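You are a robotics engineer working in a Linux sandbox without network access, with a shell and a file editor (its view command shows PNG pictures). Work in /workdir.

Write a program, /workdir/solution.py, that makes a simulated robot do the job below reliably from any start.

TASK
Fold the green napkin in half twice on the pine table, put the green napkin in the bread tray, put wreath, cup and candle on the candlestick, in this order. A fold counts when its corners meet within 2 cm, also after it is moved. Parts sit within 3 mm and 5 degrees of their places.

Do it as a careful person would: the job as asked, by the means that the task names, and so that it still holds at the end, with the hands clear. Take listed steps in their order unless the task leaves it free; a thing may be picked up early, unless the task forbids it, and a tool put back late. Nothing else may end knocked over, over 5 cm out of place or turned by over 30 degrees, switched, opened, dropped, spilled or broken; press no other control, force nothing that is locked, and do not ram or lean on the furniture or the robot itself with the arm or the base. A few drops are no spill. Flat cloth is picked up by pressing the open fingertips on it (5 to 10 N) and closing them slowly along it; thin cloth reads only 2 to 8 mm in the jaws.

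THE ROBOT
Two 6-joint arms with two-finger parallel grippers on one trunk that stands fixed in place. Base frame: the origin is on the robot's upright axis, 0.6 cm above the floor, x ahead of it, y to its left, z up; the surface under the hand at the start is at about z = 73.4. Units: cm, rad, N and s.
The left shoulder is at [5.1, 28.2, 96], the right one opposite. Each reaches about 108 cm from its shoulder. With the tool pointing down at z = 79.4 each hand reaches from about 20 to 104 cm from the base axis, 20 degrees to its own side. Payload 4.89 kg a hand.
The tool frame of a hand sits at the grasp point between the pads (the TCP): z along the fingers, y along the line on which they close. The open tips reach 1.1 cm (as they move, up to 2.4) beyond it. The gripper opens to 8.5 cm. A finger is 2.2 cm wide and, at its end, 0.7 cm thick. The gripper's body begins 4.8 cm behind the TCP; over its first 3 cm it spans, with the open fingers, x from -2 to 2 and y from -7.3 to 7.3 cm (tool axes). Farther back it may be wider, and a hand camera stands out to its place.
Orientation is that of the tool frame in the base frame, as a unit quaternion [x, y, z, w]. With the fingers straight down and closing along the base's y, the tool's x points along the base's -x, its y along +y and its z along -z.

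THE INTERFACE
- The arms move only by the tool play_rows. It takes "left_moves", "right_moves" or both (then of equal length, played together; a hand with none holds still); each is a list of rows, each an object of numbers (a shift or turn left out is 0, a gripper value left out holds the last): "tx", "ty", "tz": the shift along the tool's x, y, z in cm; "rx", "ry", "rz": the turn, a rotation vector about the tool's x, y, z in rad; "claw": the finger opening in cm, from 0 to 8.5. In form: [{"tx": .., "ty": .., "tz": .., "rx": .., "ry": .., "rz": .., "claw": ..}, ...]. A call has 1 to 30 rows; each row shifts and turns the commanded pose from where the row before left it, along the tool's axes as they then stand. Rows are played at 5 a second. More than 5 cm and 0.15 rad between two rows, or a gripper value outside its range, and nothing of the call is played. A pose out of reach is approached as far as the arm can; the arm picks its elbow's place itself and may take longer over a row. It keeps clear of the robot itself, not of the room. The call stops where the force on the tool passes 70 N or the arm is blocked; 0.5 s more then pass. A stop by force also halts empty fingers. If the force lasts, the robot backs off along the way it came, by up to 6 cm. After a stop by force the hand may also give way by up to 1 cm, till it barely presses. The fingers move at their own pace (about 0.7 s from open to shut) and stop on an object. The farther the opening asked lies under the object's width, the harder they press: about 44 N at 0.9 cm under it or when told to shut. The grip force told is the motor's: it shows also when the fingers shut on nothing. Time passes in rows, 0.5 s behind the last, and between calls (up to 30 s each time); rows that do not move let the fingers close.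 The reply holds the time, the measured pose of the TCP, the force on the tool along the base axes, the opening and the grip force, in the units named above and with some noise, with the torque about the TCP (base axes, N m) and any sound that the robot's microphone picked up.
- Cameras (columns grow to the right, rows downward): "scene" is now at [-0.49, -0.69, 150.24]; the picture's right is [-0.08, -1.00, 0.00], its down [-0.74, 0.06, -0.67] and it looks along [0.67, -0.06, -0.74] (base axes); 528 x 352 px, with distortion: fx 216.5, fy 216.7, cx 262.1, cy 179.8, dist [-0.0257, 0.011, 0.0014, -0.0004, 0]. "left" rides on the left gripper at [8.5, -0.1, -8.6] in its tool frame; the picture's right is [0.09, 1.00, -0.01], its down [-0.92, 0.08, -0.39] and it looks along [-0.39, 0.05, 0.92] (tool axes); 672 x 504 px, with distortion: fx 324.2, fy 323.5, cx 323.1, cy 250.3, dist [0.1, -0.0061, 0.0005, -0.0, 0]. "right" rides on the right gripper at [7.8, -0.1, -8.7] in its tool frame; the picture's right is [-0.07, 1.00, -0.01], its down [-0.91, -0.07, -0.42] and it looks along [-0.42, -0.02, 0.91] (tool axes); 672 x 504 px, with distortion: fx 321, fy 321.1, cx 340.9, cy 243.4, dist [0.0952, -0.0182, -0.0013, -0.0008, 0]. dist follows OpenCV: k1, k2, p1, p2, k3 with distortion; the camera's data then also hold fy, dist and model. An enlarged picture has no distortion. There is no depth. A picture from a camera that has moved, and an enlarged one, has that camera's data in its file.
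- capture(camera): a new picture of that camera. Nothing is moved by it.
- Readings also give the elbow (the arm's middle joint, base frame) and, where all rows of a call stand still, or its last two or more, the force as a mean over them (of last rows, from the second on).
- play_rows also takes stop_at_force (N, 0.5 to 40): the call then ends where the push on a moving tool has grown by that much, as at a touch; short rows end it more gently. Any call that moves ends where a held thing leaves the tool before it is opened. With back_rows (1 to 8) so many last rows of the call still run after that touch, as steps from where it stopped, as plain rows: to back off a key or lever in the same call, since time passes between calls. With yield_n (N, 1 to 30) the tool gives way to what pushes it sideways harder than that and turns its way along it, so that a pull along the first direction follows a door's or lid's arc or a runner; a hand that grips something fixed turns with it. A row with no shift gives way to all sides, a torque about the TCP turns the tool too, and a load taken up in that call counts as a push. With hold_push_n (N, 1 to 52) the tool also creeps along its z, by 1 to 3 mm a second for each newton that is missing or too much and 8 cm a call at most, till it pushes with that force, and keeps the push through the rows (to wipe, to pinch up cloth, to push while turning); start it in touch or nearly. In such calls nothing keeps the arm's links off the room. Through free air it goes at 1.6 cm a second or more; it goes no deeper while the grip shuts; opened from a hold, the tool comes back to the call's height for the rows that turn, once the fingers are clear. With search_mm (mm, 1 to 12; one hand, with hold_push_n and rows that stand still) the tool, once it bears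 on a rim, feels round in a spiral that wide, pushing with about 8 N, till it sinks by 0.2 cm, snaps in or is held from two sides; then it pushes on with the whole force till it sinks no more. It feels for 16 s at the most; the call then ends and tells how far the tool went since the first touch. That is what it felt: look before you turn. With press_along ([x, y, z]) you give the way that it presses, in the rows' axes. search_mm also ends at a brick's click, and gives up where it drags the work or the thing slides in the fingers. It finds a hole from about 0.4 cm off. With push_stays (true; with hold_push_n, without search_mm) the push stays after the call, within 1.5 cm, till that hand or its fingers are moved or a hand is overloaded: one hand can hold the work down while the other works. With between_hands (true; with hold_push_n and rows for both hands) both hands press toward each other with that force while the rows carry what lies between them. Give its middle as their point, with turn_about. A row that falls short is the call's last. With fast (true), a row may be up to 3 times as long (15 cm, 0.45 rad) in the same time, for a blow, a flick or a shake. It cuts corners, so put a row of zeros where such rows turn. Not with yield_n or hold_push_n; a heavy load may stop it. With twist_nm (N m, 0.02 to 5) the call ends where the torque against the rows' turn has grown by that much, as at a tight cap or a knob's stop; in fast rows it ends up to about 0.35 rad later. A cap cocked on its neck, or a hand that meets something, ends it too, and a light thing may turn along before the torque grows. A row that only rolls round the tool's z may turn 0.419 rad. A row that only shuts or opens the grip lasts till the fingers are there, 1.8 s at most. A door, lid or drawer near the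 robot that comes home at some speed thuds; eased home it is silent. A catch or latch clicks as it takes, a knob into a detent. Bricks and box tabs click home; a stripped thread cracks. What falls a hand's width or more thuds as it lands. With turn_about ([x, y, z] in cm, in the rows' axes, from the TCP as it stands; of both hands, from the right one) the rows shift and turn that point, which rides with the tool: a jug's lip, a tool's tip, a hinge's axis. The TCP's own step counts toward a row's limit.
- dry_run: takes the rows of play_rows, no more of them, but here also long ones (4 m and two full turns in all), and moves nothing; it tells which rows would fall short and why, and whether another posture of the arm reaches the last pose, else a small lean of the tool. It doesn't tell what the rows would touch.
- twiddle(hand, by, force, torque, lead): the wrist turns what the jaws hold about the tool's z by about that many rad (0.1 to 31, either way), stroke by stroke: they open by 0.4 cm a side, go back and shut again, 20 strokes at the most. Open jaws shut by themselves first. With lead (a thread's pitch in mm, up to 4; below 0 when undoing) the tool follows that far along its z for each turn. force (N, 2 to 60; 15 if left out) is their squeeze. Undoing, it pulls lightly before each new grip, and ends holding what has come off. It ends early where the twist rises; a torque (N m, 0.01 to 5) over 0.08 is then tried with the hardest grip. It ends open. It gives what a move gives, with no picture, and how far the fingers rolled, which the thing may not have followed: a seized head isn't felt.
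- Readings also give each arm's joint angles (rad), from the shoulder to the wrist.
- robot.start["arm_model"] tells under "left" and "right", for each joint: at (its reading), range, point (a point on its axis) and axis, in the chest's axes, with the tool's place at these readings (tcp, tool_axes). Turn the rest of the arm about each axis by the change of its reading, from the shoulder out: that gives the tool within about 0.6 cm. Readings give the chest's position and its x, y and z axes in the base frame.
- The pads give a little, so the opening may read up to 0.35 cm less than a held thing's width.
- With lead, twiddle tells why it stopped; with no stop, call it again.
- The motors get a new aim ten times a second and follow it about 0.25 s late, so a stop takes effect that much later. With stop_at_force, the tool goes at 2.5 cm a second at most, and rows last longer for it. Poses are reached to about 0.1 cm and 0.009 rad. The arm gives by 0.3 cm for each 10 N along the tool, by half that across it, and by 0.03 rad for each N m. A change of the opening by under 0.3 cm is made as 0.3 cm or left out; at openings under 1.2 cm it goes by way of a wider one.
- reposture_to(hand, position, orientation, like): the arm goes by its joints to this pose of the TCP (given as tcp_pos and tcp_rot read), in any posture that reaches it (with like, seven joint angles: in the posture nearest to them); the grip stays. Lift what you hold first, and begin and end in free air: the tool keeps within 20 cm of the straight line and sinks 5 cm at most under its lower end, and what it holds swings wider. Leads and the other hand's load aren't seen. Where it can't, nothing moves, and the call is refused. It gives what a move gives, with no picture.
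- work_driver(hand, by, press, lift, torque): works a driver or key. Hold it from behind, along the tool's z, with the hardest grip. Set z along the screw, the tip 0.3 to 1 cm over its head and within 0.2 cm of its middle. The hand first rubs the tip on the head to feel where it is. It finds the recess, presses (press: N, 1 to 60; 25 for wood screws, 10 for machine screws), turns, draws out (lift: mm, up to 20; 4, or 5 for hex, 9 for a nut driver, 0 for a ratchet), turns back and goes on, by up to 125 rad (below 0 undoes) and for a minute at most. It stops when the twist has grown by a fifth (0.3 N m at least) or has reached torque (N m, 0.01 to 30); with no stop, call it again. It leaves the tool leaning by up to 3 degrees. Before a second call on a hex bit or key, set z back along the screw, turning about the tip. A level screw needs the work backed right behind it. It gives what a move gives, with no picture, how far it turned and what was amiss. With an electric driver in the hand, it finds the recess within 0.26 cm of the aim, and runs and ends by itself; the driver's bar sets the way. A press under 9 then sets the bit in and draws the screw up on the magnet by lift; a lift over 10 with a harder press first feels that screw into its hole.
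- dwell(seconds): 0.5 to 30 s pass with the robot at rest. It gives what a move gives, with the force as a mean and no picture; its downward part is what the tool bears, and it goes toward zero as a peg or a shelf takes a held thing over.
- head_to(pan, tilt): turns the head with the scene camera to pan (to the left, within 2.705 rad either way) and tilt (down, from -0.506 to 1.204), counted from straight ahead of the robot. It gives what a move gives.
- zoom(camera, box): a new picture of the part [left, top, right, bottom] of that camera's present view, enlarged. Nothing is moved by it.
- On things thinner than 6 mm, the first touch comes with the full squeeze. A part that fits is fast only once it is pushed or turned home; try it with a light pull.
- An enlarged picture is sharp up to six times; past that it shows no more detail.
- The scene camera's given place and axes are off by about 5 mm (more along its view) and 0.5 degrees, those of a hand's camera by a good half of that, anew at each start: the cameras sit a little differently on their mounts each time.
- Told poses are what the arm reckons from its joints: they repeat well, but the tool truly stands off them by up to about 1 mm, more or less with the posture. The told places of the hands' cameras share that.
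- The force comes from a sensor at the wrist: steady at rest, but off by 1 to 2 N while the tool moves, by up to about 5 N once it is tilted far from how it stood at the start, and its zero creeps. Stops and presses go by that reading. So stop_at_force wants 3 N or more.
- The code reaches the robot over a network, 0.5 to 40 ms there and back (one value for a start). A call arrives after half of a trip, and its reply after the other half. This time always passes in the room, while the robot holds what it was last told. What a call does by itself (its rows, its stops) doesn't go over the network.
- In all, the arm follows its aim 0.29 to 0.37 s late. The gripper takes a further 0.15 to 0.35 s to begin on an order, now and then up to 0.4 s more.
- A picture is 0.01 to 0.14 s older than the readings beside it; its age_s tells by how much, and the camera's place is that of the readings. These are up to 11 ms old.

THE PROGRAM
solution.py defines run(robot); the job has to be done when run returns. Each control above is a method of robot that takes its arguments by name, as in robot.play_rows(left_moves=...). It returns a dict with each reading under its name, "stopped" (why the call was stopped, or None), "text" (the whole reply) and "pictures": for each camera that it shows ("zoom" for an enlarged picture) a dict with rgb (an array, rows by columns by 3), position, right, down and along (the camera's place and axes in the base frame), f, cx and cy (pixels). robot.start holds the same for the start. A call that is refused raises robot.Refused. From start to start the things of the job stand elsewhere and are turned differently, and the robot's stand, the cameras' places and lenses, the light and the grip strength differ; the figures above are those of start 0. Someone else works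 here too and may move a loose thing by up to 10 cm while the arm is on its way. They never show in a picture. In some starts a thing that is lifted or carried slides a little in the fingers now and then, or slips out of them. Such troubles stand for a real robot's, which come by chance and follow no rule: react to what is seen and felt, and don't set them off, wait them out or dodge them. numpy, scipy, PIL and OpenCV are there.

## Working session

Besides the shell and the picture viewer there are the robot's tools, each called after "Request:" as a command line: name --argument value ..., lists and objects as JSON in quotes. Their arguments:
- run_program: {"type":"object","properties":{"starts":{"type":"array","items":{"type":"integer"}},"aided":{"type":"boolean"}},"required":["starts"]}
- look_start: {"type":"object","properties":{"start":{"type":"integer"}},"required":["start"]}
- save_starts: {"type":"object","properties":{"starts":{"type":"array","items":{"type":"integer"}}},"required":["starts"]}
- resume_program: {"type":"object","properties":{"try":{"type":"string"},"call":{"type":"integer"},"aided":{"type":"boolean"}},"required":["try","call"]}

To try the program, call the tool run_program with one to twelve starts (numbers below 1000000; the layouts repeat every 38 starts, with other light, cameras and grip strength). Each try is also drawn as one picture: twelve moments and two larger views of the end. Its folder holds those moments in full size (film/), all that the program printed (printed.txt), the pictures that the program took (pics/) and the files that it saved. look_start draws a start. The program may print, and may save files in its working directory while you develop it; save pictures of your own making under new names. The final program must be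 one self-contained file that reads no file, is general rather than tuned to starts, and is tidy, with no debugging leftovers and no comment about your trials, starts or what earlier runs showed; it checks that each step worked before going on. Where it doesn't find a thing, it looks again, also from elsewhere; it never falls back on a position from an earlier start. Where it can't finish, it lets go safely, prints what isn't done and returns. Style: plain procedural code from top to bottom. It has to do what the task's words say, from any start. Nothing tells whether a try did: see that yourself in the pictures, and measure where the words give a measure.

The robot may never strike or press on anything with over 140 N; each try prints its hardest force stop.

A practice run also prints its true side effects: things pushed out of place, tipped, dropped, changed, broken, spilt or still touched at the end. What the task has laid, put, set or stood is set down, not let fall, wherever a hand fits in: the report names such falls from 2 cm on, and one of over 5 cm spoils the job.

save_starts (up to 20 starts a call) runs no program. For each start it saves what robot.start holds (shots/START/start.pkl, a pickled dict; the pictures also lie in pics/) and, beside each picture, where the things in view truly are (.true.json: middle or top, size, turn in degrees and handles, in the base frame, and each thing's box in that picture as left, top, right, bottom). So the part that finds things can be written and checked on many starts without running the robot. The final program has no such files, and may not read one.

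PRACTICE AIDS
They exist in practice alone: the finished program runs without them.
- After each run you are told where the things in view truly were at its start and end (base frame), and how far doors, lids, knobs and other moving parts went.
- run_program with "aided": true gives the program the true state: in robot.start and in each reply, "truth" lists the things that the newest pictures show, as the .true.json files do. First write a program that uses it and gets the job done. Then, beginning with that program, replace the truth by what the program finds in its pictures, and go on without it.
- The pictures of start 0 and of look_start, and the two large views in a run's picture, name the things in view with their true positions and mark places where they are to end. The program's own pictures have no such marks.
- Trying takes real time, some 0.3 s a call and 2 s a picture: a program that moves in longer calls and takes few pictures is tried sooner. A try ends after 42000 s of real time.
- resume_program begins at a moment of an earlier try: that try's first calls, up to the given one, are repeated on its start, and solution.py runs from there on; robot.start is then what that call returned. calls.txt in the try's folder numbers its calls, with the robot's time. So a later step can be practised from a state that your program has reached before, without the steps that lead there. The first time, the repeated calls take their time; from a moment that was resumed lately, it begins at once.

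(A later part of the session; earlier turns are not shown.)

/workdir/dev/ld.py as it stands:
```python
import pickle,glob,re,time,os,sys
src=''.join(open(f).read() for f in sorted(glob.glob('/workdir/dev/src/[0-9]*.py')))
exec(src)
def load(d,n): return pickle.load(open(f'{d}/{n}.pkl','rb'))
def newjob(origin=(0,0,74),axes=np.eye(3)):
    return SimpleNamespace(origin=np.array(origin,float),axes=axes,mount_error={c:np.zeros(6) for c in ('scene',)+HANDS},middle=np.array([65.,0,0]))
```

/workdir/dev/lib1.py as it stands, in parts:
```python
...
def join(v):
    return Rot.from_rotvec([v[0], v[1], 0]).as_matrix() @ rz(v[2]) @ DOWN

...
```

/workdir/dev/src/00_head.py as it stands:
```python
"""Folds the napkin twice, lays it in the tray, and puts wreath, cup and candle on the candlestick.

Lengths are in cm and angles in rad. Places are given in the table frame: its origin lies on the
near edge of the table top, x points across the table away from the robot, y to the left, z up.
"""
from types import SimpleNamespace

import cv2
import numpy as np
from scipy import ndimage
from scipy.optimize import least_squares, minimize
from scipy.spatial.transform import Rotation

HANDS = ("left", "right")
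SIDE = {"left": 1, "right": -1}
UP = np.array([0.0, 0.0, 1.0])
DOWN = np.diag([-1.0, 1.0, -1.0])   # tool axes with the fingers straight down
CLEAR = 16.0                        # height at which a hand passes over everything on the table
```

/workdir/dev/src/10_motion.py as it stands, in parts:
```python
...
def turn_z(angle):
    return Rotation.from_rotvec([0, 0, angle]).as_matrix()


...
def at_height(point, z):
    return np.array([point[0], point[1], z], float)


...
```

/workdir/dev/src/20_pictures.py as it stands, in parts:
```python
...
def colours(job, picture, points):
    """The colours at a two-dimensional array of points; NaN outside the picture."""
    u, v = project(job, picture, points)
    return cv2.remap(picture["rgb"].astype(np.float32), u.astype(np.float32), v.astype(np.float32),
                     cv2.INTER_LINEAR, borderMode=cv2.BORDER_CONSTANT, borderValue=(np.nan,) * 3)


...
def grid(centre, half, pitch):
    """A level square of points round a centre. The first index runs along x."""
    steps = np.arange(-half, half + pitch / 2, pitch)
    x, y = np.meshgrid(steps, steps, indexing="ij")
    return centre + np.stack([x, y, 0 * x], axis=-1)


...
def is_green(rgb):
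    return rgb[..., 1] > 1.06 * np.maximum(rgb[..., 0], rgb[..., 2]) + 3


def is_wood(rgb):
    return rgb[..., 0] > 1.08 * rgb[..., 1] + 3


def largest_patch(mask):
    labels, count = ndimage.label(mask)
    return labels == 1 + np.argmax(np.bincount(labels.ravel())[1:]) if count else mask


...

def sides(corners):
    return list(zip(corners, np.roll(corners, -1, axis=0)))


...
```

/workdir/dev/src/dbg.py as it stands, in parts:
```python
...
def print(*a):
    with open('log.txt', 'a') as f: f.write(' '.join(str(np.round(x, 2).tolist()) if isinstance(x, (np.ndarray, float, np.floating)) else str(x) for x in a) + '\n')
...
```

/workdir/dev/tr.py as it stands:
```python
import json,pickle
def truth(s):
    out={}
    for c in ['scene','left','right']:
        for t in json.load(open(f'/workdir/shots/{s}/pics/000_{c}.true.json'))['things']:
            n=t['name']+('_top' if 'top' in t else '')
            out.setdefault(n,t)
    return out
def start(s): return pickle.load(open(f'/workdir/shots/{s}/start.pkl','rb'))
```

View /workdir/dev/v.png

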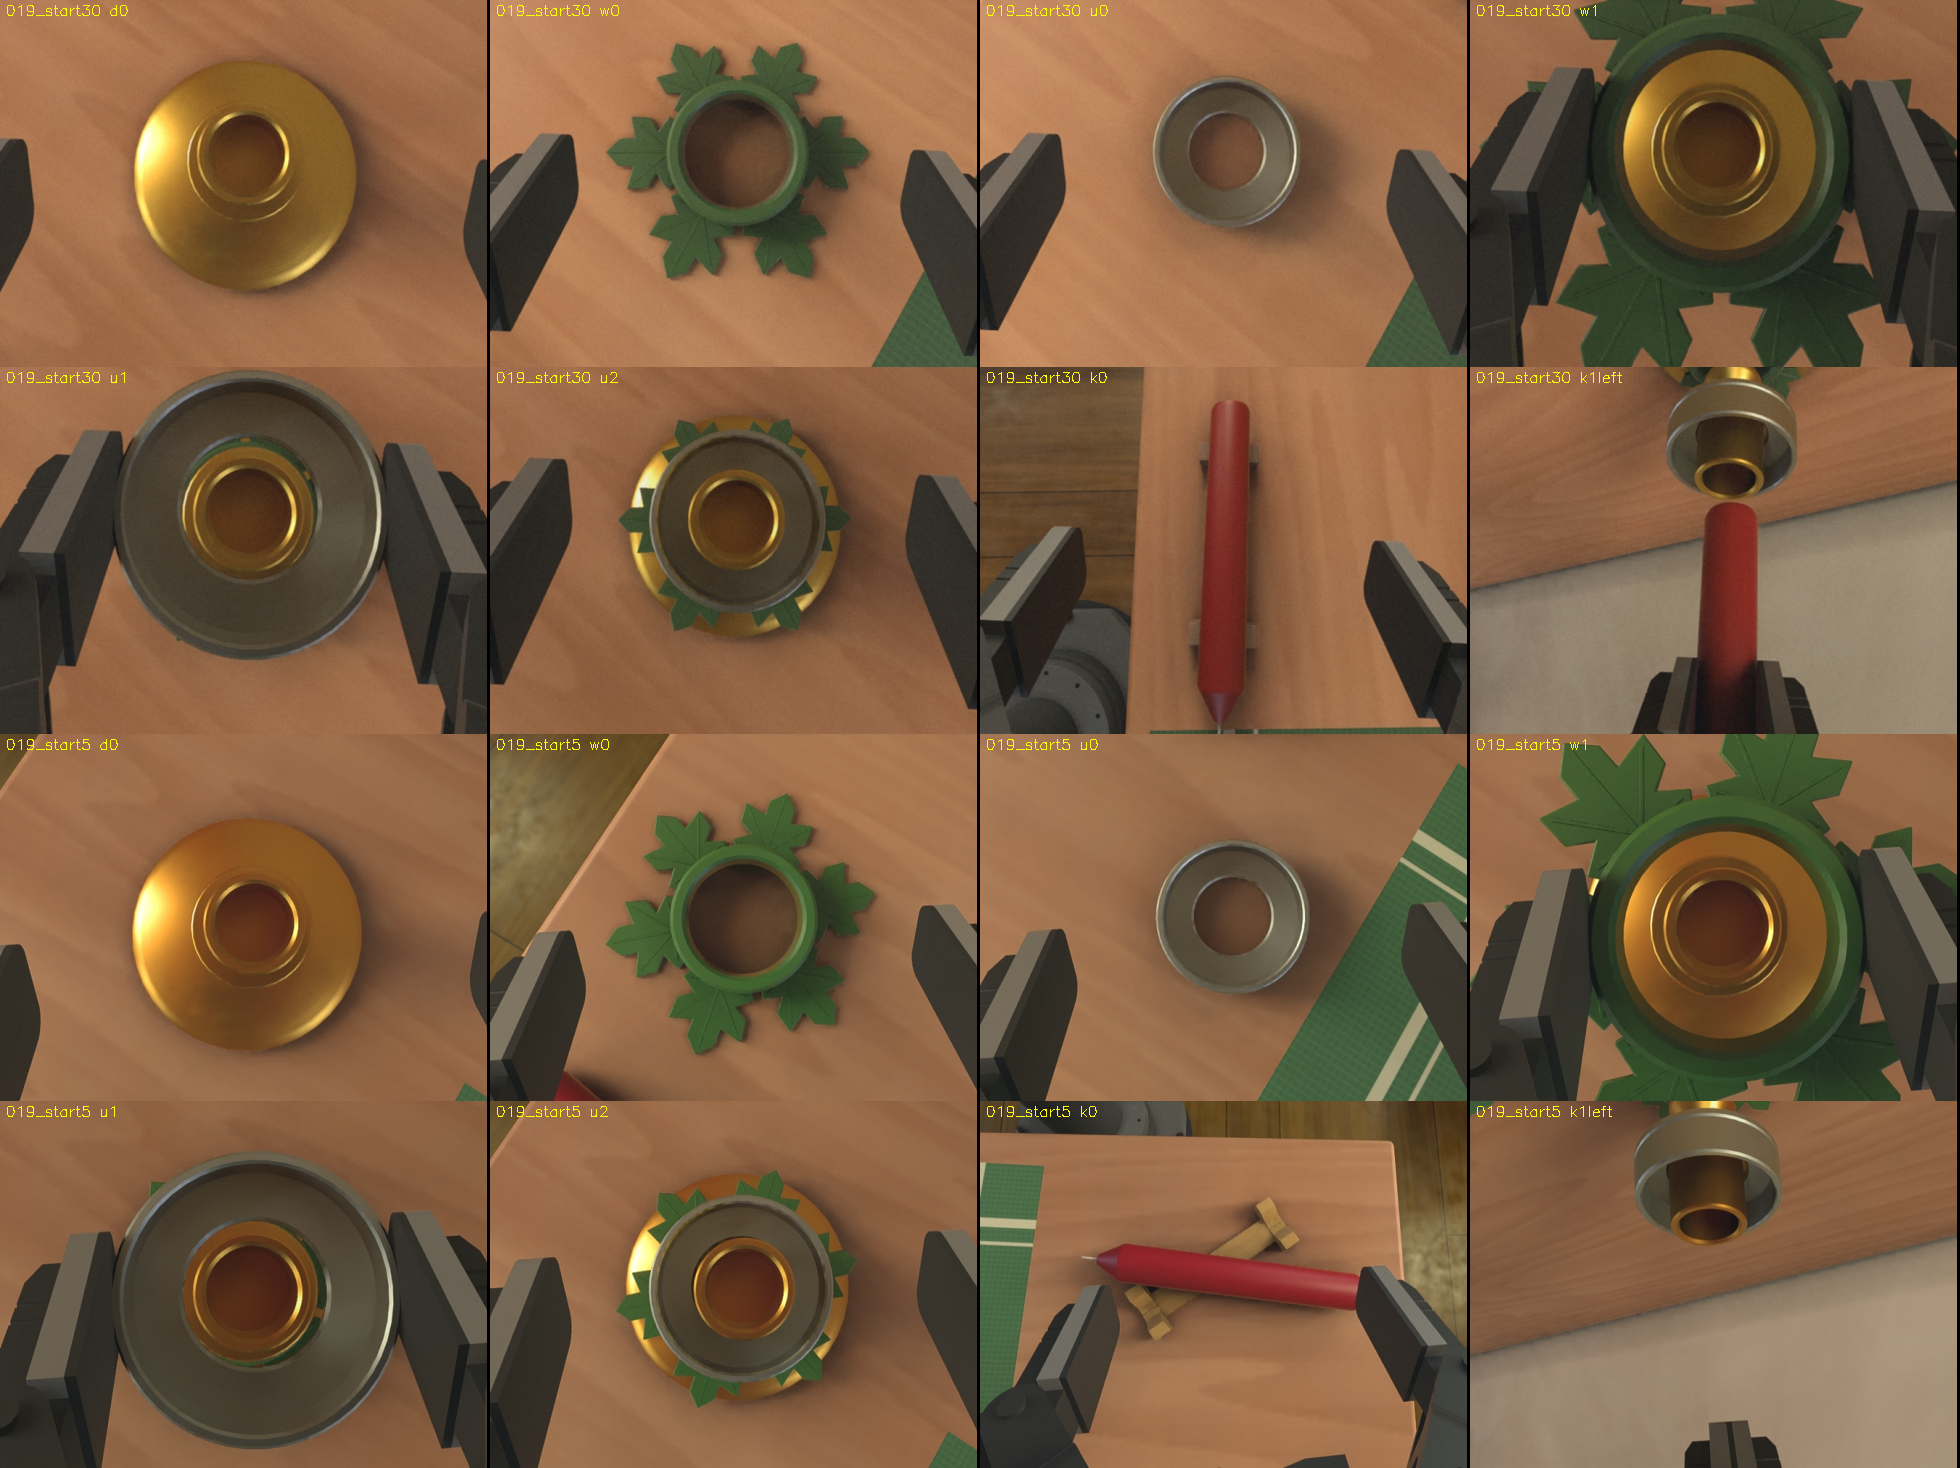

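```bash
cd /workdir/dev; cat >> ld.py <<'E'
sys.path.insert(0,'/workdir/dev')
import tr
def shot(s):
    T=tr.truth(s); st=tr.start(s); tb=T['pine table_top']; F=turn_z(np.radians(tb['yaw']+180)); O=np.array(tb['top'])-35*F[:,0]; O-=F[:,1]*(O@F[:,1])
    job=newjob(O,F); job.middle=np.array([30.,0,0]); pics={}
    for c,p in st['pictures'].items(): pics[c]={**p,'camera':c,'mount':np.column_stack([p['right'],p['down'],p['along']])}
    return job,pics,T
def jobof(D):
    job=newjob(D['origin'],D['axes']); job.mount_error=D['mount_error']; job.middle=np.array([30.,0,0]); job.now=D['now']; return job
def tpos(job,T,n): return (np.array(T[n]['centre'])-job.origin)@job.axes if n in T else None
np.set_printoptions(precision=2,suppress=True,linewidth=200)
def sheet(ims,per,name='v.png'):
    ims=[np.nan_to_num(i).clip(0,255).astype(np.uint8) for i in ims]
    while len(ims)%per: ims.append(ims[0]*0)
    cv2.imwrite('/workdir/dev/'+name,np.vstack([np.hstack(ims[i:i+per]) for i in range(0,len(ims),per)])[:,:,::-1])
E
cat > t_col.py <<'E'
exec(open('/workdir/dev/ld.py').read())
ims=[]
def add(job,pic):
    P=grid(np.array([30,0,0.8]),62,0.25)[120:380]; rgb=colours(job,pic,P)
    L=np.log(rgb+8); near=(P[...,0]>2)&(P[...,0]<55)&(abs(P[...,1])<40)&is_wood(rgb)
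    br=near&(L[...,0]>np.percentile(L[near][:,0],35))
    L-=np.median(L[br],axis=0)
    f=np.stack([L[...,0]-L[...,1],L[...,1]-L[...,2],L[...,1]*0.5],-1)*200+128
    ims.append(rgb[::-1,::-1]); ims.append(f[::-1,::-1])
for d in sorted(glob.glob('../runs/019*')):
    D=load(d,'s0'); add(jobof(D),D['pic'])
for s in range(0,38,4):
    job,pics,T=shot(s); add(job,pics['scene'])
sheet(ims,4)
E
python3 t_col.py
```

```text
(no output)
```

View /workdir/dev/v.png

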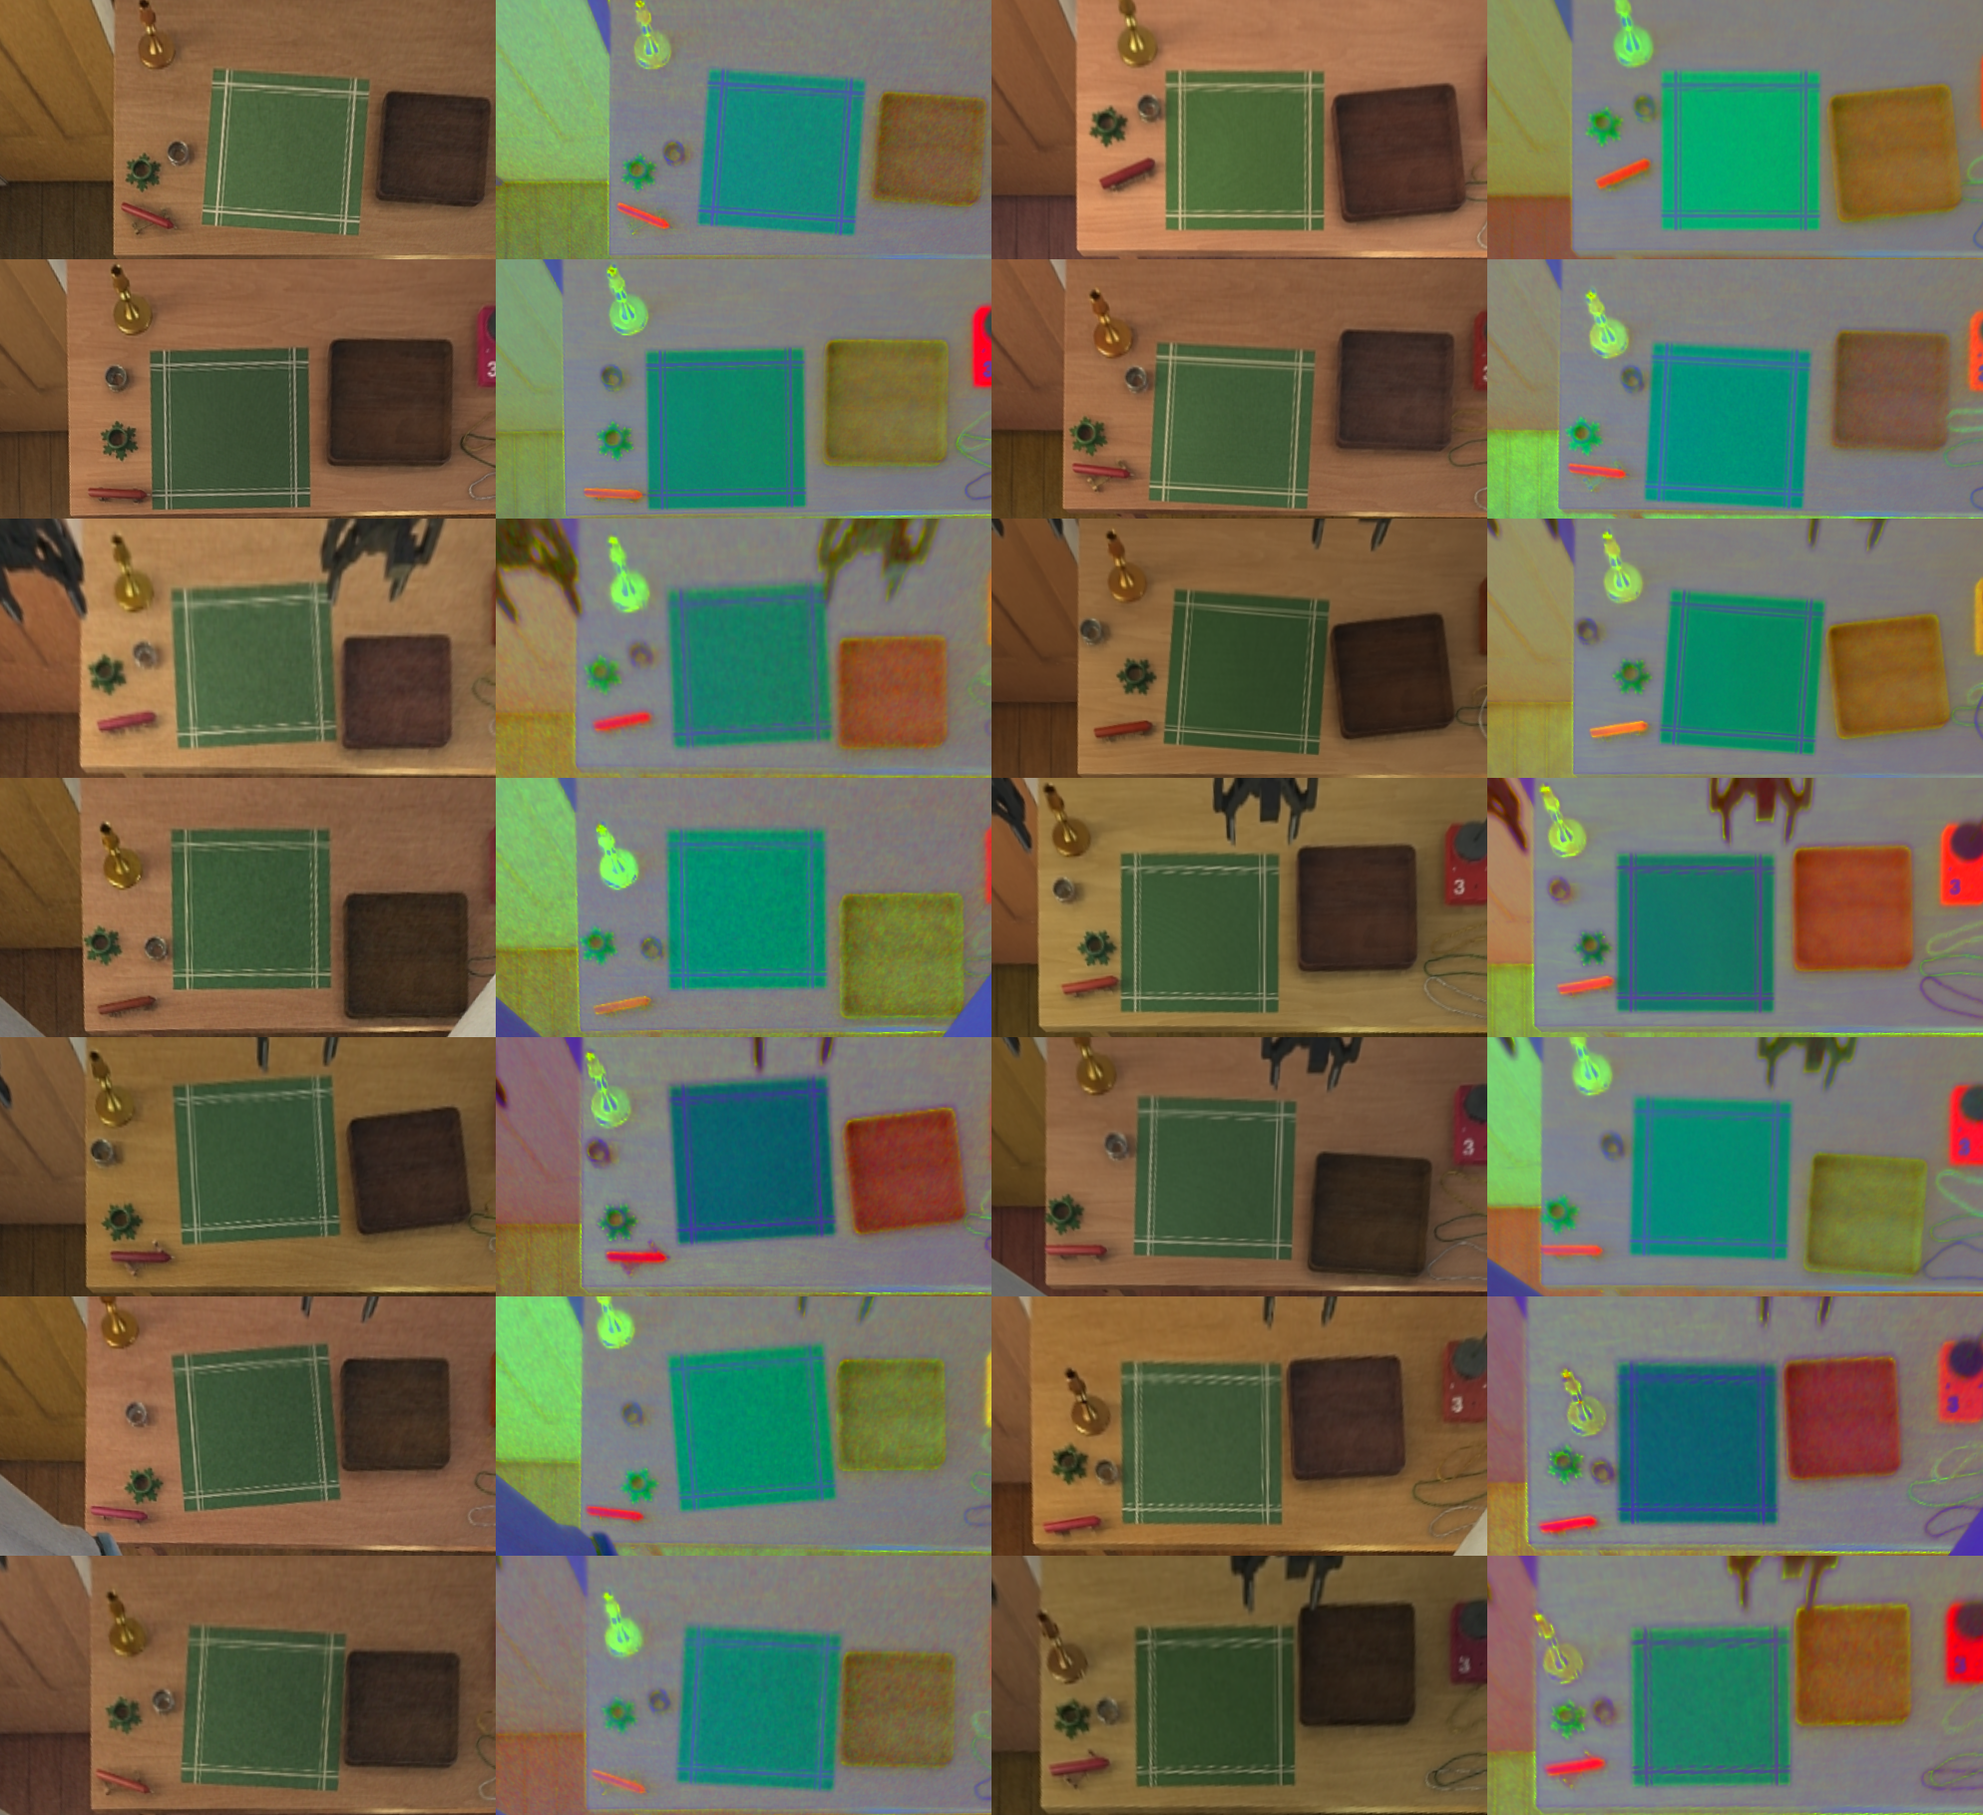

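```bash
cd /workdir/dev; cat > src/25_things.py <<'E'


# ---------------------------------------------------------------- finding the things on the table

def table_map(job, picture, z=1.0):
    """A picture redrawn as seen from straight above, and sorted by colour against the table top's own."""
    points = grid(at_height(job.middle, z), 65, PITCH)
    rgb = cv2.blur(colours(job, picture, points), (3, 3)) if False else colours(job, picture, points)
    tints = np.log(cv2.GaussianBlur(rgb, (3, 3), 0) + 8) @ np.array([[1, -1, 0], [0, 1, -1], [0, 1, 0]]).T
    wood = tints[is_wood(rgb) & (np.abs(points[..., 0] - 30) < 28) & (np.abs(points[..., 1] - job.middle[1]) < 42)]
    usual = np.median(wood[wood[:, 2] >= np.median(wood[:, 2])], axis=0) if len(wood) else np.nan
    redder, yellower, lighter = np.moveaxis(tints - usual, -1, 0)
    return SimpleNamespace(
        points=points, green=is_green(rgb), red=is_red(rgb),
        bare=(np.abs(redder) < 0.08) & (np.abs(yellower) < 0.12) & (lighter > -0.45),
        dark=(lighter < -0.55) & is_wood(rgb),
        brass=(redder + yellower > 0.2) & (yellower > 0.15) & (np.abs(redder) < 0.35),
        grey=(redder + yellower < -0.14) & (redder < -0.05) & (lighter < 0.1) & ~ndimage.binary_dilation(is_green(rgb), iterations=3))


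def is_red(rgb):
    return (rgb[..., 0] > 1.9 * rgb[..., 1] + 5) & (rgb[..., 0] * rgb[..., 2] > 1.45 * rgb[..., 1] ** 2)


def share_in_ring(mask, inner, outer):
    """For each place on the map, how much of a ring round it the mask covers."""
    distance = np.linalg.norm(grid(np.zeros(3), np.ceil(outer), PITCH), axis=-1)
    ring = (distance >= inner) & (distance <= outer)
    return cv2.filter2D(mask.astype(float), -1, ring / ring.sum(), borderType=cv2.BORDER_CONSTANT)
E
sed -i 's/^CLEAR = .*/&\nPITCH = 0.25                        # spacing of the points on a map of the table/' src/00_head.py
cat > t_det.py <<'E'
exec(open('/workdir/dev/ld.py').read())
def ev(tag,job,pic,T):
    job.middle=tpos(job,T,'green napkin'); m=table_map(job,pic); out=[]
    for n,mask,ri,ro,rs in [('brass candlestick',m.brass,0,4.6,5.5),('leaf wreath',m.green,2,4,5.5),('drip cup',m.grey,1.2,2.7,3.5),('red candle',m.red,0,3,8.5)]:
        p=tpos(job,T,n)
        if p is None: out.append('      -      '); continue
        sc=(share_in_ring(mask,ri,ro)-share_in_ring(mask,rs,rs+1.5))*np.minimum(1,2*share_in_ring(m.bare,rs,rs+1.5))*(m.points[...,0]>0)*(m.points[...,0]<70)
        d=np.linalg.norm(m.points[...,:2]-p[:2],axis=-1); i=np.argmax(sc*(d<6))
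        out.append('%.2f/%.2f %.1f'%(sc.flat[i],sc[d>(13 if 'stick' in n else 9)].max(),d.flat[i]))
    print(tag,' | '.join(out))
for d in sorted(glob.glob('../runs/019*')):
    D=load(d,'s0'); D['mount_error']=pickle.load(open(d+'/me.p','rb')); ev(d[-2:],jobof(D),D['pic'],D['truth'])
for s in range(38):
    job,pics,T=shot(s); ev('%2d'%s,job,pics['scene'],T)
E
python3 t_det.py
```

```text
t1 0.84/0.26 1.0 | 0.45/0.36 0.1 | 0.85/0.45 0.3 | 0.42/0.75 2.0
23 0.89/0.20 0.8 | 0.39/0.34 0.2 | 0.85/0.41 0.2 | 0.55/0.65 1.5
30 0.85/0.05 1.0 | 0.46/0.34 0.2 | 0.91/0.56 0.2 | 0.41/0.52 1.3
t5 0.87/0.32 0.5 | 0.56/0.36 0.2 | 0.91/0.46 0.2 | 0.49/0.38 0.7
 0 0.93/0.20 0.5 | 0.39/0.37 0.8 | 0.81/0.54 0.7 | 0.51/0.10 2.3
 1 0.82/0.26 2.3 | 0.38/0.37 1.0 | 0.85/0.51 1.1 | 0.42/0.74 2.2
 2 0.89/0.12 1.1 | 0.40/0.39 0.3 | 0.87/0.53 0.2 | 0.39/0.74 1.8
 3 0.39/0.22 1.9 | 0.44/0.49 1.7 | 0.94/0.51 2.6 | 0.27/0.67 2.6
 4 0.90/0.16 2.8 | 0.42/0.43 1.1 | 0.96/0.63 1.5 | 0.31/0.00 0.9
 5 0.89/0.38 1.4 | 0.45/0.36 0.7 | 0.88/0.59 1.1 | 0.49/0.32 1.6
 6 0.86/0.02 1.1 | 0.70/0.46 0.9 | 0.88/0.38 0.7 | 0.50/0.52 2.2
 7 0.85/0.22 1.2 | 0.39/0.39 1.7 | 0.92/0.55 1.4 | 0.44/0.02 1.7
 8 0.86/0.18 0.4 | 0.55/0.45 0.9 | 0.85/0.57 0.8 | 0.22/0.67 2.3
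 9 0.89/0.22 0.4 | 0.24/0.35 1.1 | 0.98/0.67 1.4 | 0.43/0.71 1.7
10 0.81/0.03 1.1 | 0.36/0.34 0.7 | 0.91/0.50 0.6 | 0.29/0.50 2.6
11 0.44/0.03 1.3 | 0.37/0.28 1.0 | 0.95/0.42 1.3 | 0.49/0.73 1.8
12 0.88/0.24 0.2 | 0.59/0.46 0.4 | 0.52/0.62 0.5 | 0.37/0.43 2.3
13 0.75/0.09 2.6 | 0.16/0.28 1.7 | 0.95/0.66 1.8 | 0.51/0.76 3.8
14 0.57/0.23 2.6 | 0.07/0.19 1.2 | 0.81/0.65 1.5 | 0.28/0.42 2.8
15 0.29/0.31 0.4 | 0.42/0.39 0.4 | 0.92/0.48 0.5 | 0.04/0.00 5.9
16 0.77/0.19 0.6 | 0.58/0.49 0.8 | 0.89/0.58 0.7 | 0.47/0.58 1.6
17 0.88/0.29 1.6 | 0.54/0.48 0.8 | 0.89/0.52 0.8 | 0.43/0.62 0.8
18 0.85/0.36 0.7 | 0.16/0.18 0.8 | 0.88/0.65 0.3 | 0.49/0.71 2.0
19 0.00/0.39 5.7 | 0.37/0.42 0.2 | 0.92/0.50 0.5 | 0.52/0.62 0.3
20 0.92/0.23 0.3 | 0.62/0.43 0.5 | 0.86/0.52 0.5 | 0.47/0.70 1.8
21 0.13/0.05 3.3 | 0.37/0.36 1.7 | 0.86/0.61 1.8 | 0.19/0.75 3.7
22 0.70/0.20 0.2 | 0.09/0.18 4.1 | 0.94/0.72 1.1 | 0.44/0.10 0.9
23 0.88/0.31 1.4 | 0.22/0.33 1.5 | 0.81/0.72 1.5 | 0.52/0.76 3.3
24 0.90/0.28 0.7 | 0.56/0.41 0.6 | 0.89/0.56 0.7 | 0.45/0.05 2.3
25 0.24/0.29 2.0 | 0.51/0.47 0.5 | 0.95/0.54 0.6 | 0.31/0.66 1.5
26 0.82/0.02 3.2 | 0.45/0.46 2.4 | 0.87/0.55 2.4 | 0.43/0.79 2.2
27 0.79/0.27 1.3 | 0.56/0.38 0.8 | 0.88/0.51 0.9 | 0.49/0.73 0.8
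28 0.33/0.10 2.4 | 0.22/0.45 2.5 | 0.78/0.69 2.4 | 0.52/0.54 3.7
29 0.73/0.00 2.0 | 0.16/0.24 1.2 | 0.78/0.75 1.1 | 0.51/0.07 0.6
30 0.84/0.03 0.9 | 0.29/0.35 0.5 | 0.87/0.66 0.3 | 0.39/0.50 1.2
31 0.75/0.28 2.0 | 0.37/0.36 1.1 | 0.88/0.40 0.9 | 0.44/0.66 0.5
32 0.85/0.00 1.3 | 0.36/0.41 0.8 | 0.88/0.51 0.7 | 0.27/0.80 3.7
33 0.90/0.28 1.2 | 0.45/0.38 0.4 | 0.87/0.60 0.6 | 0.21/0.00 3.0
34 0.54/0.28 0.6 | 0.26/0.38 0.6 | 0.86/0.49 0.8 | 0.48/0.64 2.4
35 0.92/0.28 0.7 | 0.14/0.29 1.2 | 0.81/0.70 1.3 | 0.48/0.42 2.6
36 0.22/0.07 0.6 | 0.32/0.44 0.7 | 0.78/0.54 0.9 | 0.51/0.66 1.5
37 0.90/0.03 1.3 | 0.70/0.50 0.7 | 0.91/0.38 1.0 | 0.34/0.48 3.8
```

```bash
cd /workdir/dev; cat > src/25_things.py <<'E'


# ---------------------------------------------------------------- finding the things on the table

def table_map(job, picture, z):
    """A picture redrawn as seen from straight above, and sorted by colour against the table top's own."""
    points = grid(at_height(job.middle, z), 70, PITCH)
    rgb = cv2.GaussianBlur(colours(job, picture, points), (3, 3), 0)
    tints = np.log(rgb + 8) @ np.array([[1, -1, 0], [0, 1, -1], [0, 1, 0]]).T
    wood = tints[is_wood(rgb) & np.all(np.abs(points - job.middle) < [24, 42, 99], axis=-1)]
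    usual = np.median(wood[wood[:, 2] >= np.median(wood[:, 2])], axis=0) if len(wood) else np.nan
    redder, yellower, lighter = np.moveaxis(tints - usual, -1, 0)
    near_green = ndimage.binary_dilation(is_green(rgb), iterations=2)
    return points, {
        "green": is_green(rgb),
        "red": is_red(rgb),
        "bare": (np.abs(redder) < 0.1) & (np.abs(yellower) < 0.12) & (lighter > -0.45),
        "dark": (lighter < -0.62) & ~near_green,
        "brass": (redder + yellower > 0.2) & (yellower > 0.15) & (np.abs(redder) < 0.35),
        "grey": (redder + yellower < -0.14) & (redder < -0.05) & ~near_green,
    }


def find_patch(job, picture, colour, width, length, z):
    """The rectangle round the patch of this colour that comes closest to the given size, or None."""
    points, masks = table_map(job, picture, z)
    rim = min(0.3 * width, 6.0)
    closed = cv2.morphologyEx(masks[colour].astype(np.uint8), cv2.MORPH_CLOSE, np.ones([1 + 2 * int(rim / 2)] * 2))
    cores, count = ndimage.label(ndimage.distance_transform_edt(ndimage.binary_fill_holes(closed)) * PITCH > rim)
    best, least = None, 0.7
    job.dbg = []
    for label in range(1, count + 1):
        corners = grown(box_round(points[cores == label]), rim)
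        misfit = np.abs(np.log(np.sort(side_lengths(corners)[:2]) / [width, length])).sum()
        if np.all(np.abs(corners.mean(axis=0) - job.middle) < [42, 55, 99]): job.dbg.append((misfit, corners))
        if misfit < least and np.all(np.abs(corners.mean(axis=0) - job.middle) < [42, 55, 99]):
            best, least = corners, misfit
    return best
E
python3 - <<'E'
s=open('src/20_pictures.py').read()
a=s.index('def largest_patch'); b=s.index('def sides')
s=s[:a]+'''def is_red(rgb):
    return (rgb[..., 0] > 1.9 * rgb[..., 1] + 5) & (rgb[..., 0] * rgb[..., 2] > 1.45 * rgb[..., 1] ** 2)


def rectangle(centre, heading, length, width):
    """Corners in anticlockwise order. For heading 0: near left, near right, far right, far left."""
    return centre + np.array([[-1, 1, 0], [-1, -1, 0], [1, -1, 0], [1, 1, 0]]) * [length / 2, width / 2, 0] @ turn_z(heading).T


def box_round(points, margin):
    centre, size, degrees = cv2.minAreaRect(points[:, :2].astype(np.float32))
    return rectangle(at_height(centre, points[0, 2]), np.radians(degrees), *np.add(size, 2 * margin))


def side_lengths(corners):
    return np.linalg.norm(np.roll(corners, -1, axis=0) - corners, axis=1)


'''+s[b:]
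open('src/20_pictures.py','w').write(s)
s=open('src/25_things.py').read().replace('grown(box_round(points[cores == label]), rim)','box_round(points[cores == label], rim)')
open('src/25_things.py','w').write(s)
E
cat > t_det.py <<'E'
exec(open('/workdir/dev/ld.py').read())
ST={}
def ev(tag,job,pic,T):
    job.middle=tpos(job,T,'green napkin'); out=[]
    for n,*a in [('brass candlestick','brass',9.6,10,0.6),('leaf wreath','green',6.5,7.5,0.7),('drip cup','grey',5.7,6.7,0.8),('red candle','red',2.3,14,1.4),('bread tray','dark',29,30,1.5),('green napkin','green',40,40,0.1)]:
        p=tpos(job,T,n)
        if p is None: continue
        find_patch(job,pic,*a); near=[(m,c) for m,c in job.dbg if np.linalg.norm((c.mean(0)-p)[:2])<4.5]; far=[m for m,c in job.dbg if np.linalg.norm((c.mean(0)-p)[:2])>=4.5]
        m,c=min(near,key=lambda x:x[0]) if near else (9,None); f=min(far+[9])
        if near: ST.setdefault(n,[]).append([*np.sort(side_lengths(c)[:2]),m,f])
        if m>0.45 or f<m+0.3: out.append('%s %.2f/%.2f %s'%(n,m,f,np.sort(side_lengths(c)[:2]) if near else ''))
    if out: print(tag,' | '.join(out))
if __name__=='__main__':
  for d in sorted(glob.glob('../runs/019*')):
    D=load(d,'s0'); D['mount_error']=pickle.load(open(d+'/me.p','rb')); ev(d[-2:],jobof(D),D['pic'],D['truth'])
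  for s in range(38):
    job,pics,T=shot(s); ev('%2d'%s,job,pics['scene'],T)
  for n,v in ST.items(): print(n,np.percentile(v,[5,50,95],axis=0).T.round(2).tolist())
E
python3 t_det.py
```

```text
t1 leaf wreath 9.00/3.02  | drip cup 0.26/0.10 [5.02 5.89]
23 leaf wreath 9.00/3.01  | drip cup 9.00/1.18 
30 leaf wreath 9.00/3.04  | drip cup 0.09/0.38 [5.79 6.24]
t5 leaf wreath 9.00/3.03 
 0 leaf wreath 9.00/1.16  | drip cup 9.00/1.18  | bread tray 0.14/0.15 [27.25 27.75]
 1 leaf wreath 9.00/3.02  | drip cup 0.33/0.29 [4.76 5.77]
 2 leaf wreath 9.00/3.15  | drip cup 0.83/4.80 [3.72 4.45]
 3 brass candlestick 9.00/9.00  | leaf wreath 9.00/1.16  | drip cup 0.07/0.11 [6.01 6.79] | red candle 1.90/9.00 [1.78 2.72]
 4 leaf wreath 9.00/3.12  | red candle 0.72/9.00 [1.81 8.7 ]
 5 leaf wreath 9.00/3.15 
 7 leaf wreath 9.00/3.16 
 8 leaf wreath 9.00/3.46  | red candle 2.52/9.00 [1.38 1.88]
 9 leaf wreath 9.00/3.25  | drip cup 0.12/0.31 [5.88 6.1 ]
10 leaf wreath 9.00/3.04  | red candle 2.66/2.19 [1.38 1.63]
11 brass candlestick 9.00/9.00  | leaf wreath 9.00/3.02  | drip cup 0.05/0.27 [5.95 6.66]
12 brass candlestick 0.14/0.36 [8.6  9.67] | leaf wreath 0.48/3.46 [5.31 5.67] | drip cup 9.00/1.11 
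13 leaf wreath 9.00/3.25  | drip cup 0.05/0.13 [5.88 6.55]
14 brass candlestick 9.00/9.00  | leaf wreath 9.00/2.96  | drip cup 0.15/0.43 [5.57 7.58] | red candle 1.09/9.00 [1.63 6.63]
15 brass candlestick 9.00/9.00  | leaf wreath 9.00/3.47  | red candle 9.00/9.00 
16 leaf wreath 0.47/1.16 [5.4  5.65]
17 leaf wreath 9.00/1.16  | drip cup 0.09/0.24 [5.77 6.22]
18 leaf wreath 9.00/2.94  | green napkin 0.55/9.00 [30.22 30.48]
19 brass candlestick 9.00/9.00  | leaf wreath 9.00/3.45  | drip cup 0.12/0.30 [6.19 6.98]
20 leaf wreath 9.00/1.16 
21 brass candlestick 9.00/9.00  | leaf wreath 9.00/3.15  | drip cup 1.03/0.90 [3.6  3.77] | red candle 9.00/9.00 
22 leaf wreath 9.00/2.92  | drip cup 0.09/0.23 [5.97 6.39] | green napkin 0.58/9.00 [29.68 30.29]
23 leaf wreath 9.00/3.14  | drip cup 9.00/0.99 
24 leaf wreath 9.00/3.43  | drip cup 0.18/0.25 [5.47 5.84]
25 brass candlestick 9.00/9.00  | leaf wreath 9.00/3.44  | red candle 0.59/9.00 [1.8  9.91]
26 leaf wreath 9.00/3.43 
27 leaf wreath 9.00/3.15 
28 brass candlestick 9.00/9.00  | leaf wreath 9.00/3.47  | drip cup 9.00/0.34 
29 leaf wreath 9.00/3.18  | drip cup 1.03/0.41 [3.6  3.77] | bread tray 9.00/0.53 
30 leaf wreath 9.00/3.14  | drip cup 0.30/0.15 [4.99 5.66] | red candle 0.65/9.00 [2.13 7.88]
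31 brass candlestick 0.46/9.00 [7.01 8.61] | leaf wreath 9.00/3.15 
32 leaf wreath 9.00/3.34  | drip cup 0.24/0.15 [5.27 5.72] | red candle 2.66/2.15 [1.38 1.63]
33 leaf wreath 9.00/3.14  | red candle 2.83/2.28 [1.38 1.38]
34 brass candlestick 9.00/4.90  | leaf wreath 9.00/3.25 
35 leaf wreath 9.00/3.03  | drip cup 1.18/0.16 [3.42 3.42]
36 brass candlestick 9.00/9.00  | leaf wreath 9.00/3.46  | drip cup 1.18/0.94 [3.42 3.42]
37 red candle 9.00/1.24 
brass candlestick [[7.2, 8.77, 9.95], [8.57, 9.52, 10.57], [0.04, 0.16, 0.39], [0.71, 9.0, 9.0]]
drip cup [[3.56, 5.77, 6.21], [3.7, 6.34, 7.14], [0.05, 0.12, 1.06], [0.13, 0.47, 9.0]]
red candle [[1.38, 2.38, 2.84], [1.63, 13.26, 14.29], [0.08, 0.22, 2.66], [2.27, 9.0, 9.0]]
green napkin [[36.43, 39.03, 39.68], [37.88, 39.27, 39.75], [0.02, 0.04, 0.15], [9.0, 9.0, 9.0]]
bread tray [[26.99, 28.89, 30.45], [27.52, 29.13, 31.14], [0.02, 0.06, 0.16], [0.47, 1.12, 9.0]]
leaf wreath [[5.33, 5.53, 5.86], [5.65, 5.91, 6.15], [0.3, 0.4, 0.48], [1.51, 3.46, 3.49]]
```

```bash
cd /workdir/dev; python3 - <<'E'
s=open('src/25_things.py').read()
s=s.replace('"red": is_red(rgb),','"red": (redder > 0.28) & (redder > yellower),').replace('return points, {','return points, rgb, {').replace('points, masks = table_map','points, _, masks = table_map')
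s+='''

def roundness(rgb, radii, pitch):
    """For each radius and each place on a map, how well edges follow a circle round that place (at most 1)."""
    slopes = np.gradient(cv2.GaussianBlur(np.log(rgb + 15), (0, 0), 0.8), axis=(0, 1))
    edges = np.nan_to_num(((slopes[0] + 1j * slopes[1]) ** 2).sum(axis=2))
    edges /= np.abs(edges) + 0.002
    offsets = grid(np.zeros(3), (int(max(radii) / pitch) + 3) * pitch, pitch) @ [1, 1j, 0]
    scores = []
    for radius in radii:
        ring = np.exp(-((np.abs(offsets) - radius) / pitch) ** 2)
        scores.append(fftconvolve(edges, ring / ring.sum() * np.exp(-2j * np.angle(offsets)), "same").real)
    return np.array(scores)


def find_round_thing(job, picture, colour, radius, z, band):
    """The middle of a circle of about this radius that has the colour in a band round it, or None."""
    points, rgb, masks = table_map(job, picture, z)
    score = roundness(rgb, radius * np.array([0.92, 1, 1.08]), PITCH).max(axis=0) * share_in_ring(masks[colour], *band)
    score *= np.all(np.abs(points - job.middle) < [42, 55, 99], axis=-1)
    job.dbg = points, score
    return points.reshape(-1, 3)[score.argmax()] if score.max() > 0.2 else None


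def share_in_ring(mask, inner, outer):
    """For each place on the map, how much of a ring round it the mask covers."""
    distance = np.linalg.norm(grid(np.zeros(3), np.ceil(outer), PITCH), axis=-1)
    ring = (distance >= inner) & (distance <= outer)
    return fftconvolve(mask, ring / ring.sum(), "same")
'''
open('src/25_things.py','w').write(s)
s=open('src/00_head.py').read().replace('from scipy.spatial','from scipy.signal import fftconvolve\nfrom scipy.spatial')
open('src/00_head.py','w').write(s)
E
cat > t_det.py <<'E'
exec(open('/workdir/dev/ld.py').read())
ST={}
def ev(tag,job,pic,T):
    job.middle=tpos(job,T,'green napkin'); out=[]
    for n,*a in [('red candle','red',2.5,13.5,1.4),('bread tray','dark',29,29,1.5)]:
        p=tpos(job,T,n)
        if p is None: continue
        find_patch(job,pic,*a); near=[(m,c) for m,c in job.dbg if np.linalg.norm((c.mean(0)-p)[:2])<4.5]; far=[m for m,c in job.dbg if np.linalg.norm((c.mean(0)-p)[:2])>=4.5]
        m,c=min(near,key=lambda x:x[0]) if near else (9,None); f=min(far+[9])
        if near: ST.setdefault(n,[]).append([*np.sort(side_lengths(c)[:2]),m,f])
        if m>0.45 or f<m+0.3: out.append('%s %.2f/%.2f %s'%(n,m,f,np.sort(side_lengths(c)[:2]) if near else ''))
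    for n,*a in [('brass candlestick','brass',4.8,0.3,(0,4.6)),('leaf wreath','green',2.3,1.5,(2.2,4)),('drip cup','grey',2.7,1.5,(1.2,2.7))]:
        p=tpos(job,T,n); find_round_thing(job,pic,*a); P,sc=job.dbg
        d=np.linalg.norm(P[...,:2]-p[:2],axis=-1); i=np.argmax(sc*(d<4)); m,f=sc.flat[i],sc[d>4].max()
        ST.setdefault(n,[]).append([m,f])
        if m<1.5*f or len(tag)>2: out.append('%s %.2f/%.2f %.1f'%(n,m,f,d.flat[i]))
    if out: print(tag,' | '.join(out))
if __name__=='__main__':
  for d in sorted(glob.glob('../runs/019*')):
    D=load(d,'s0'); D['mount_error']=pickle.load(open(d+'/me.p','rb')); ev(d[-3:],jobof(D),D['pic'],D['truth'])
  for s in range(38):
    job,pics,T=shot(s); ev('%2d'%s,job,pics['scene'],T)
  for n,v in ST.items(): print(n,np.percentile(v,[5,50,95],axis=0).T.round(2).tolist())
E
python3 t_det.py
```

```text
rt1 brass candlestick 0.59/0.25 0.3 | leaf wreath 0.28/0.24 0.1 | drip cup 0.49/0.31 0.2
t23 brass candlestick 0.68/0.07 0.0 | leaf wreath 0.25/0.23 0.1 | drip cup 0.54/0.27 0.7
t30 red candle 0.58/9.00 [2.03 9.28] | brass candlestick 0.53/0.06 0.2 | leaf wreath 0.31/0.23 0.2 | drip cup 0.59/0.45 0.5
rt5 brass candlestick 0.56/0.28 0.2 | leaf wreath 0.36/0.24 0.0 | drip cup 0.57/0.45 0.6
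 0 bread tray 0.11/0.11 [27.25 27.75] | leaf wreath 0.23/0.25 0.5 | drip cup 0.45/0.40 0.9
 1 leaf wreath 0.24/0.23 1.3 | drip cup 0.52/0.41 0.9
 2 leaf wreath 0.25/0.26 0.2 | drip cup 0.44/0.39 0.7
 3 red candle 0.78/9.00 [2.   7.75] | leaf wreath 0.26/0.35 1.9 | drip cup 0.60/0.44 2.4
 4 leaf wreath 0.27/0.25 1.4
 5 leaf wreath 0.30/0.27 0.7 | drip cup 0.57/0.41 1.0
 7 leaf wreath 0.24/0.22 1.7
 8 red candle 1.05/9.00 [1.95 6.06] | drip cup 0.46/0.38 1.1
 9 leaf wreath 0.14/0.24 1.2 | drip cup 0.55/0.42 1.6
10 red candle 9.00/9.00  | leaf wreath 0.23/0.23 0.7 | drip cup 0.61/0.45 0.9
11 leaf wreath 0.25/0.19 0.9
12 leaf wreath 0.36/0.27 0.9 | drip cup 0.29/0.42 1.0
13 leaf wreath 0.09/0.28 2.0 | drip cup 0.49/0.38 2.3
14 leaf wreath 0.04/0.19 1.2 | drip cup 0.52/0.46 0.7
15 red candle 9.00/1.62  | brass candlestick 0.32/0.26 0.7 | leaf wreath 0.28/0.25 0.4 | drip cup 0.59/0.42 0.9
16 leaf wreath 0.38/0.27 0.9
17 leaf wreath 0.24/0.31 0.2
18 leaf wreath 0.10/0.15 0.6 | drip cup 0.63/0.61 0.6
19 brass candlestick 0.00/0.17 2.3 | leaf wreath 0.22/0.26 0.2
20 drip cup 0.55/0.48 1.3
21 red candle 1.15/2.71 [2.05 5.22] | leaf wreath 0.24/0.19 1.6 | drip cup 0.54/0.40 2.0
22 leaf wreath 0.04/0.17 0.8 | drip cup 0.64/0.58 1.4
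23 leaf wreath 0.13/0.22 1.7 | drip cup 0.45/0.47 1.1
24 leaf wreath 0.35/0.25 0.6 | drip cup 0.55/0.51 0.9
25 brass candlestick 0.16/0.25 0.7 | leaf wreath 0.31/0.31 0.8 | drip cup 0.58/0.41 1.2
26 leaf wreath 0.24/0.38 2.1 | drip cup 0.45/0.41 1.7
27 drip cup 0.57/0.45 0.6
28 leaf wreath 0.12/0.30 2.4 | drip cup 0.51/0.42 1.8
29 bread tray 9.00/0.56  | leaf wreath 0.09/0.29 1.0 | drip cup 0.48/0.48 1.6
30 red candle 0.75/9.00 [2. 8.] | leaf wreath 0.18/0.21 0.4 | drip cup 0.39/0.42 0.4
31 leaf wreath 0.24/0.22 1.1
32 red candle 0.97/2.71 [2.05 6.24] | leaf wreath 0.19/0.26 0.7 | drip cup 0.48/0.38 0.9
33 leaf wreath 0.29/0.26 0.4
34 brass candlestick 0.36/0.30 0.9 | leaf wreath 0.14/0.23 0.7 | drip cup 0.49/0.37 1.0
35 leaf wreath 0.08/0.20 1.0 | drip cup 0.51/0.48 1.2
36 leaf wreath 0.19/0.32 0.7 | drip cup 0.38/0.36 1.2
red candle [[2.0, 2.44, 2.83], [6.23, 13.63, 14.25], [0.04, 0.1, 0.97], [2.71, 9.0, 9.0]]
brass candlestick [[0.16, 0.55, 0.72], [0.05, 0.13, 0.28]]
leaf wreath [[0.08, 0.24, 0.42], [0.19, 0.25, 0.32]]
drip cup [[0.4, 0.54, 0.63], [0.29, 0.41, 0.51]]
bread tray [[26.99, 28.89, 30.45], [27.52, 29.13, 31.14], [0.01, 0.07, 0.13], [0.47, 1.12, 9.0]]
```

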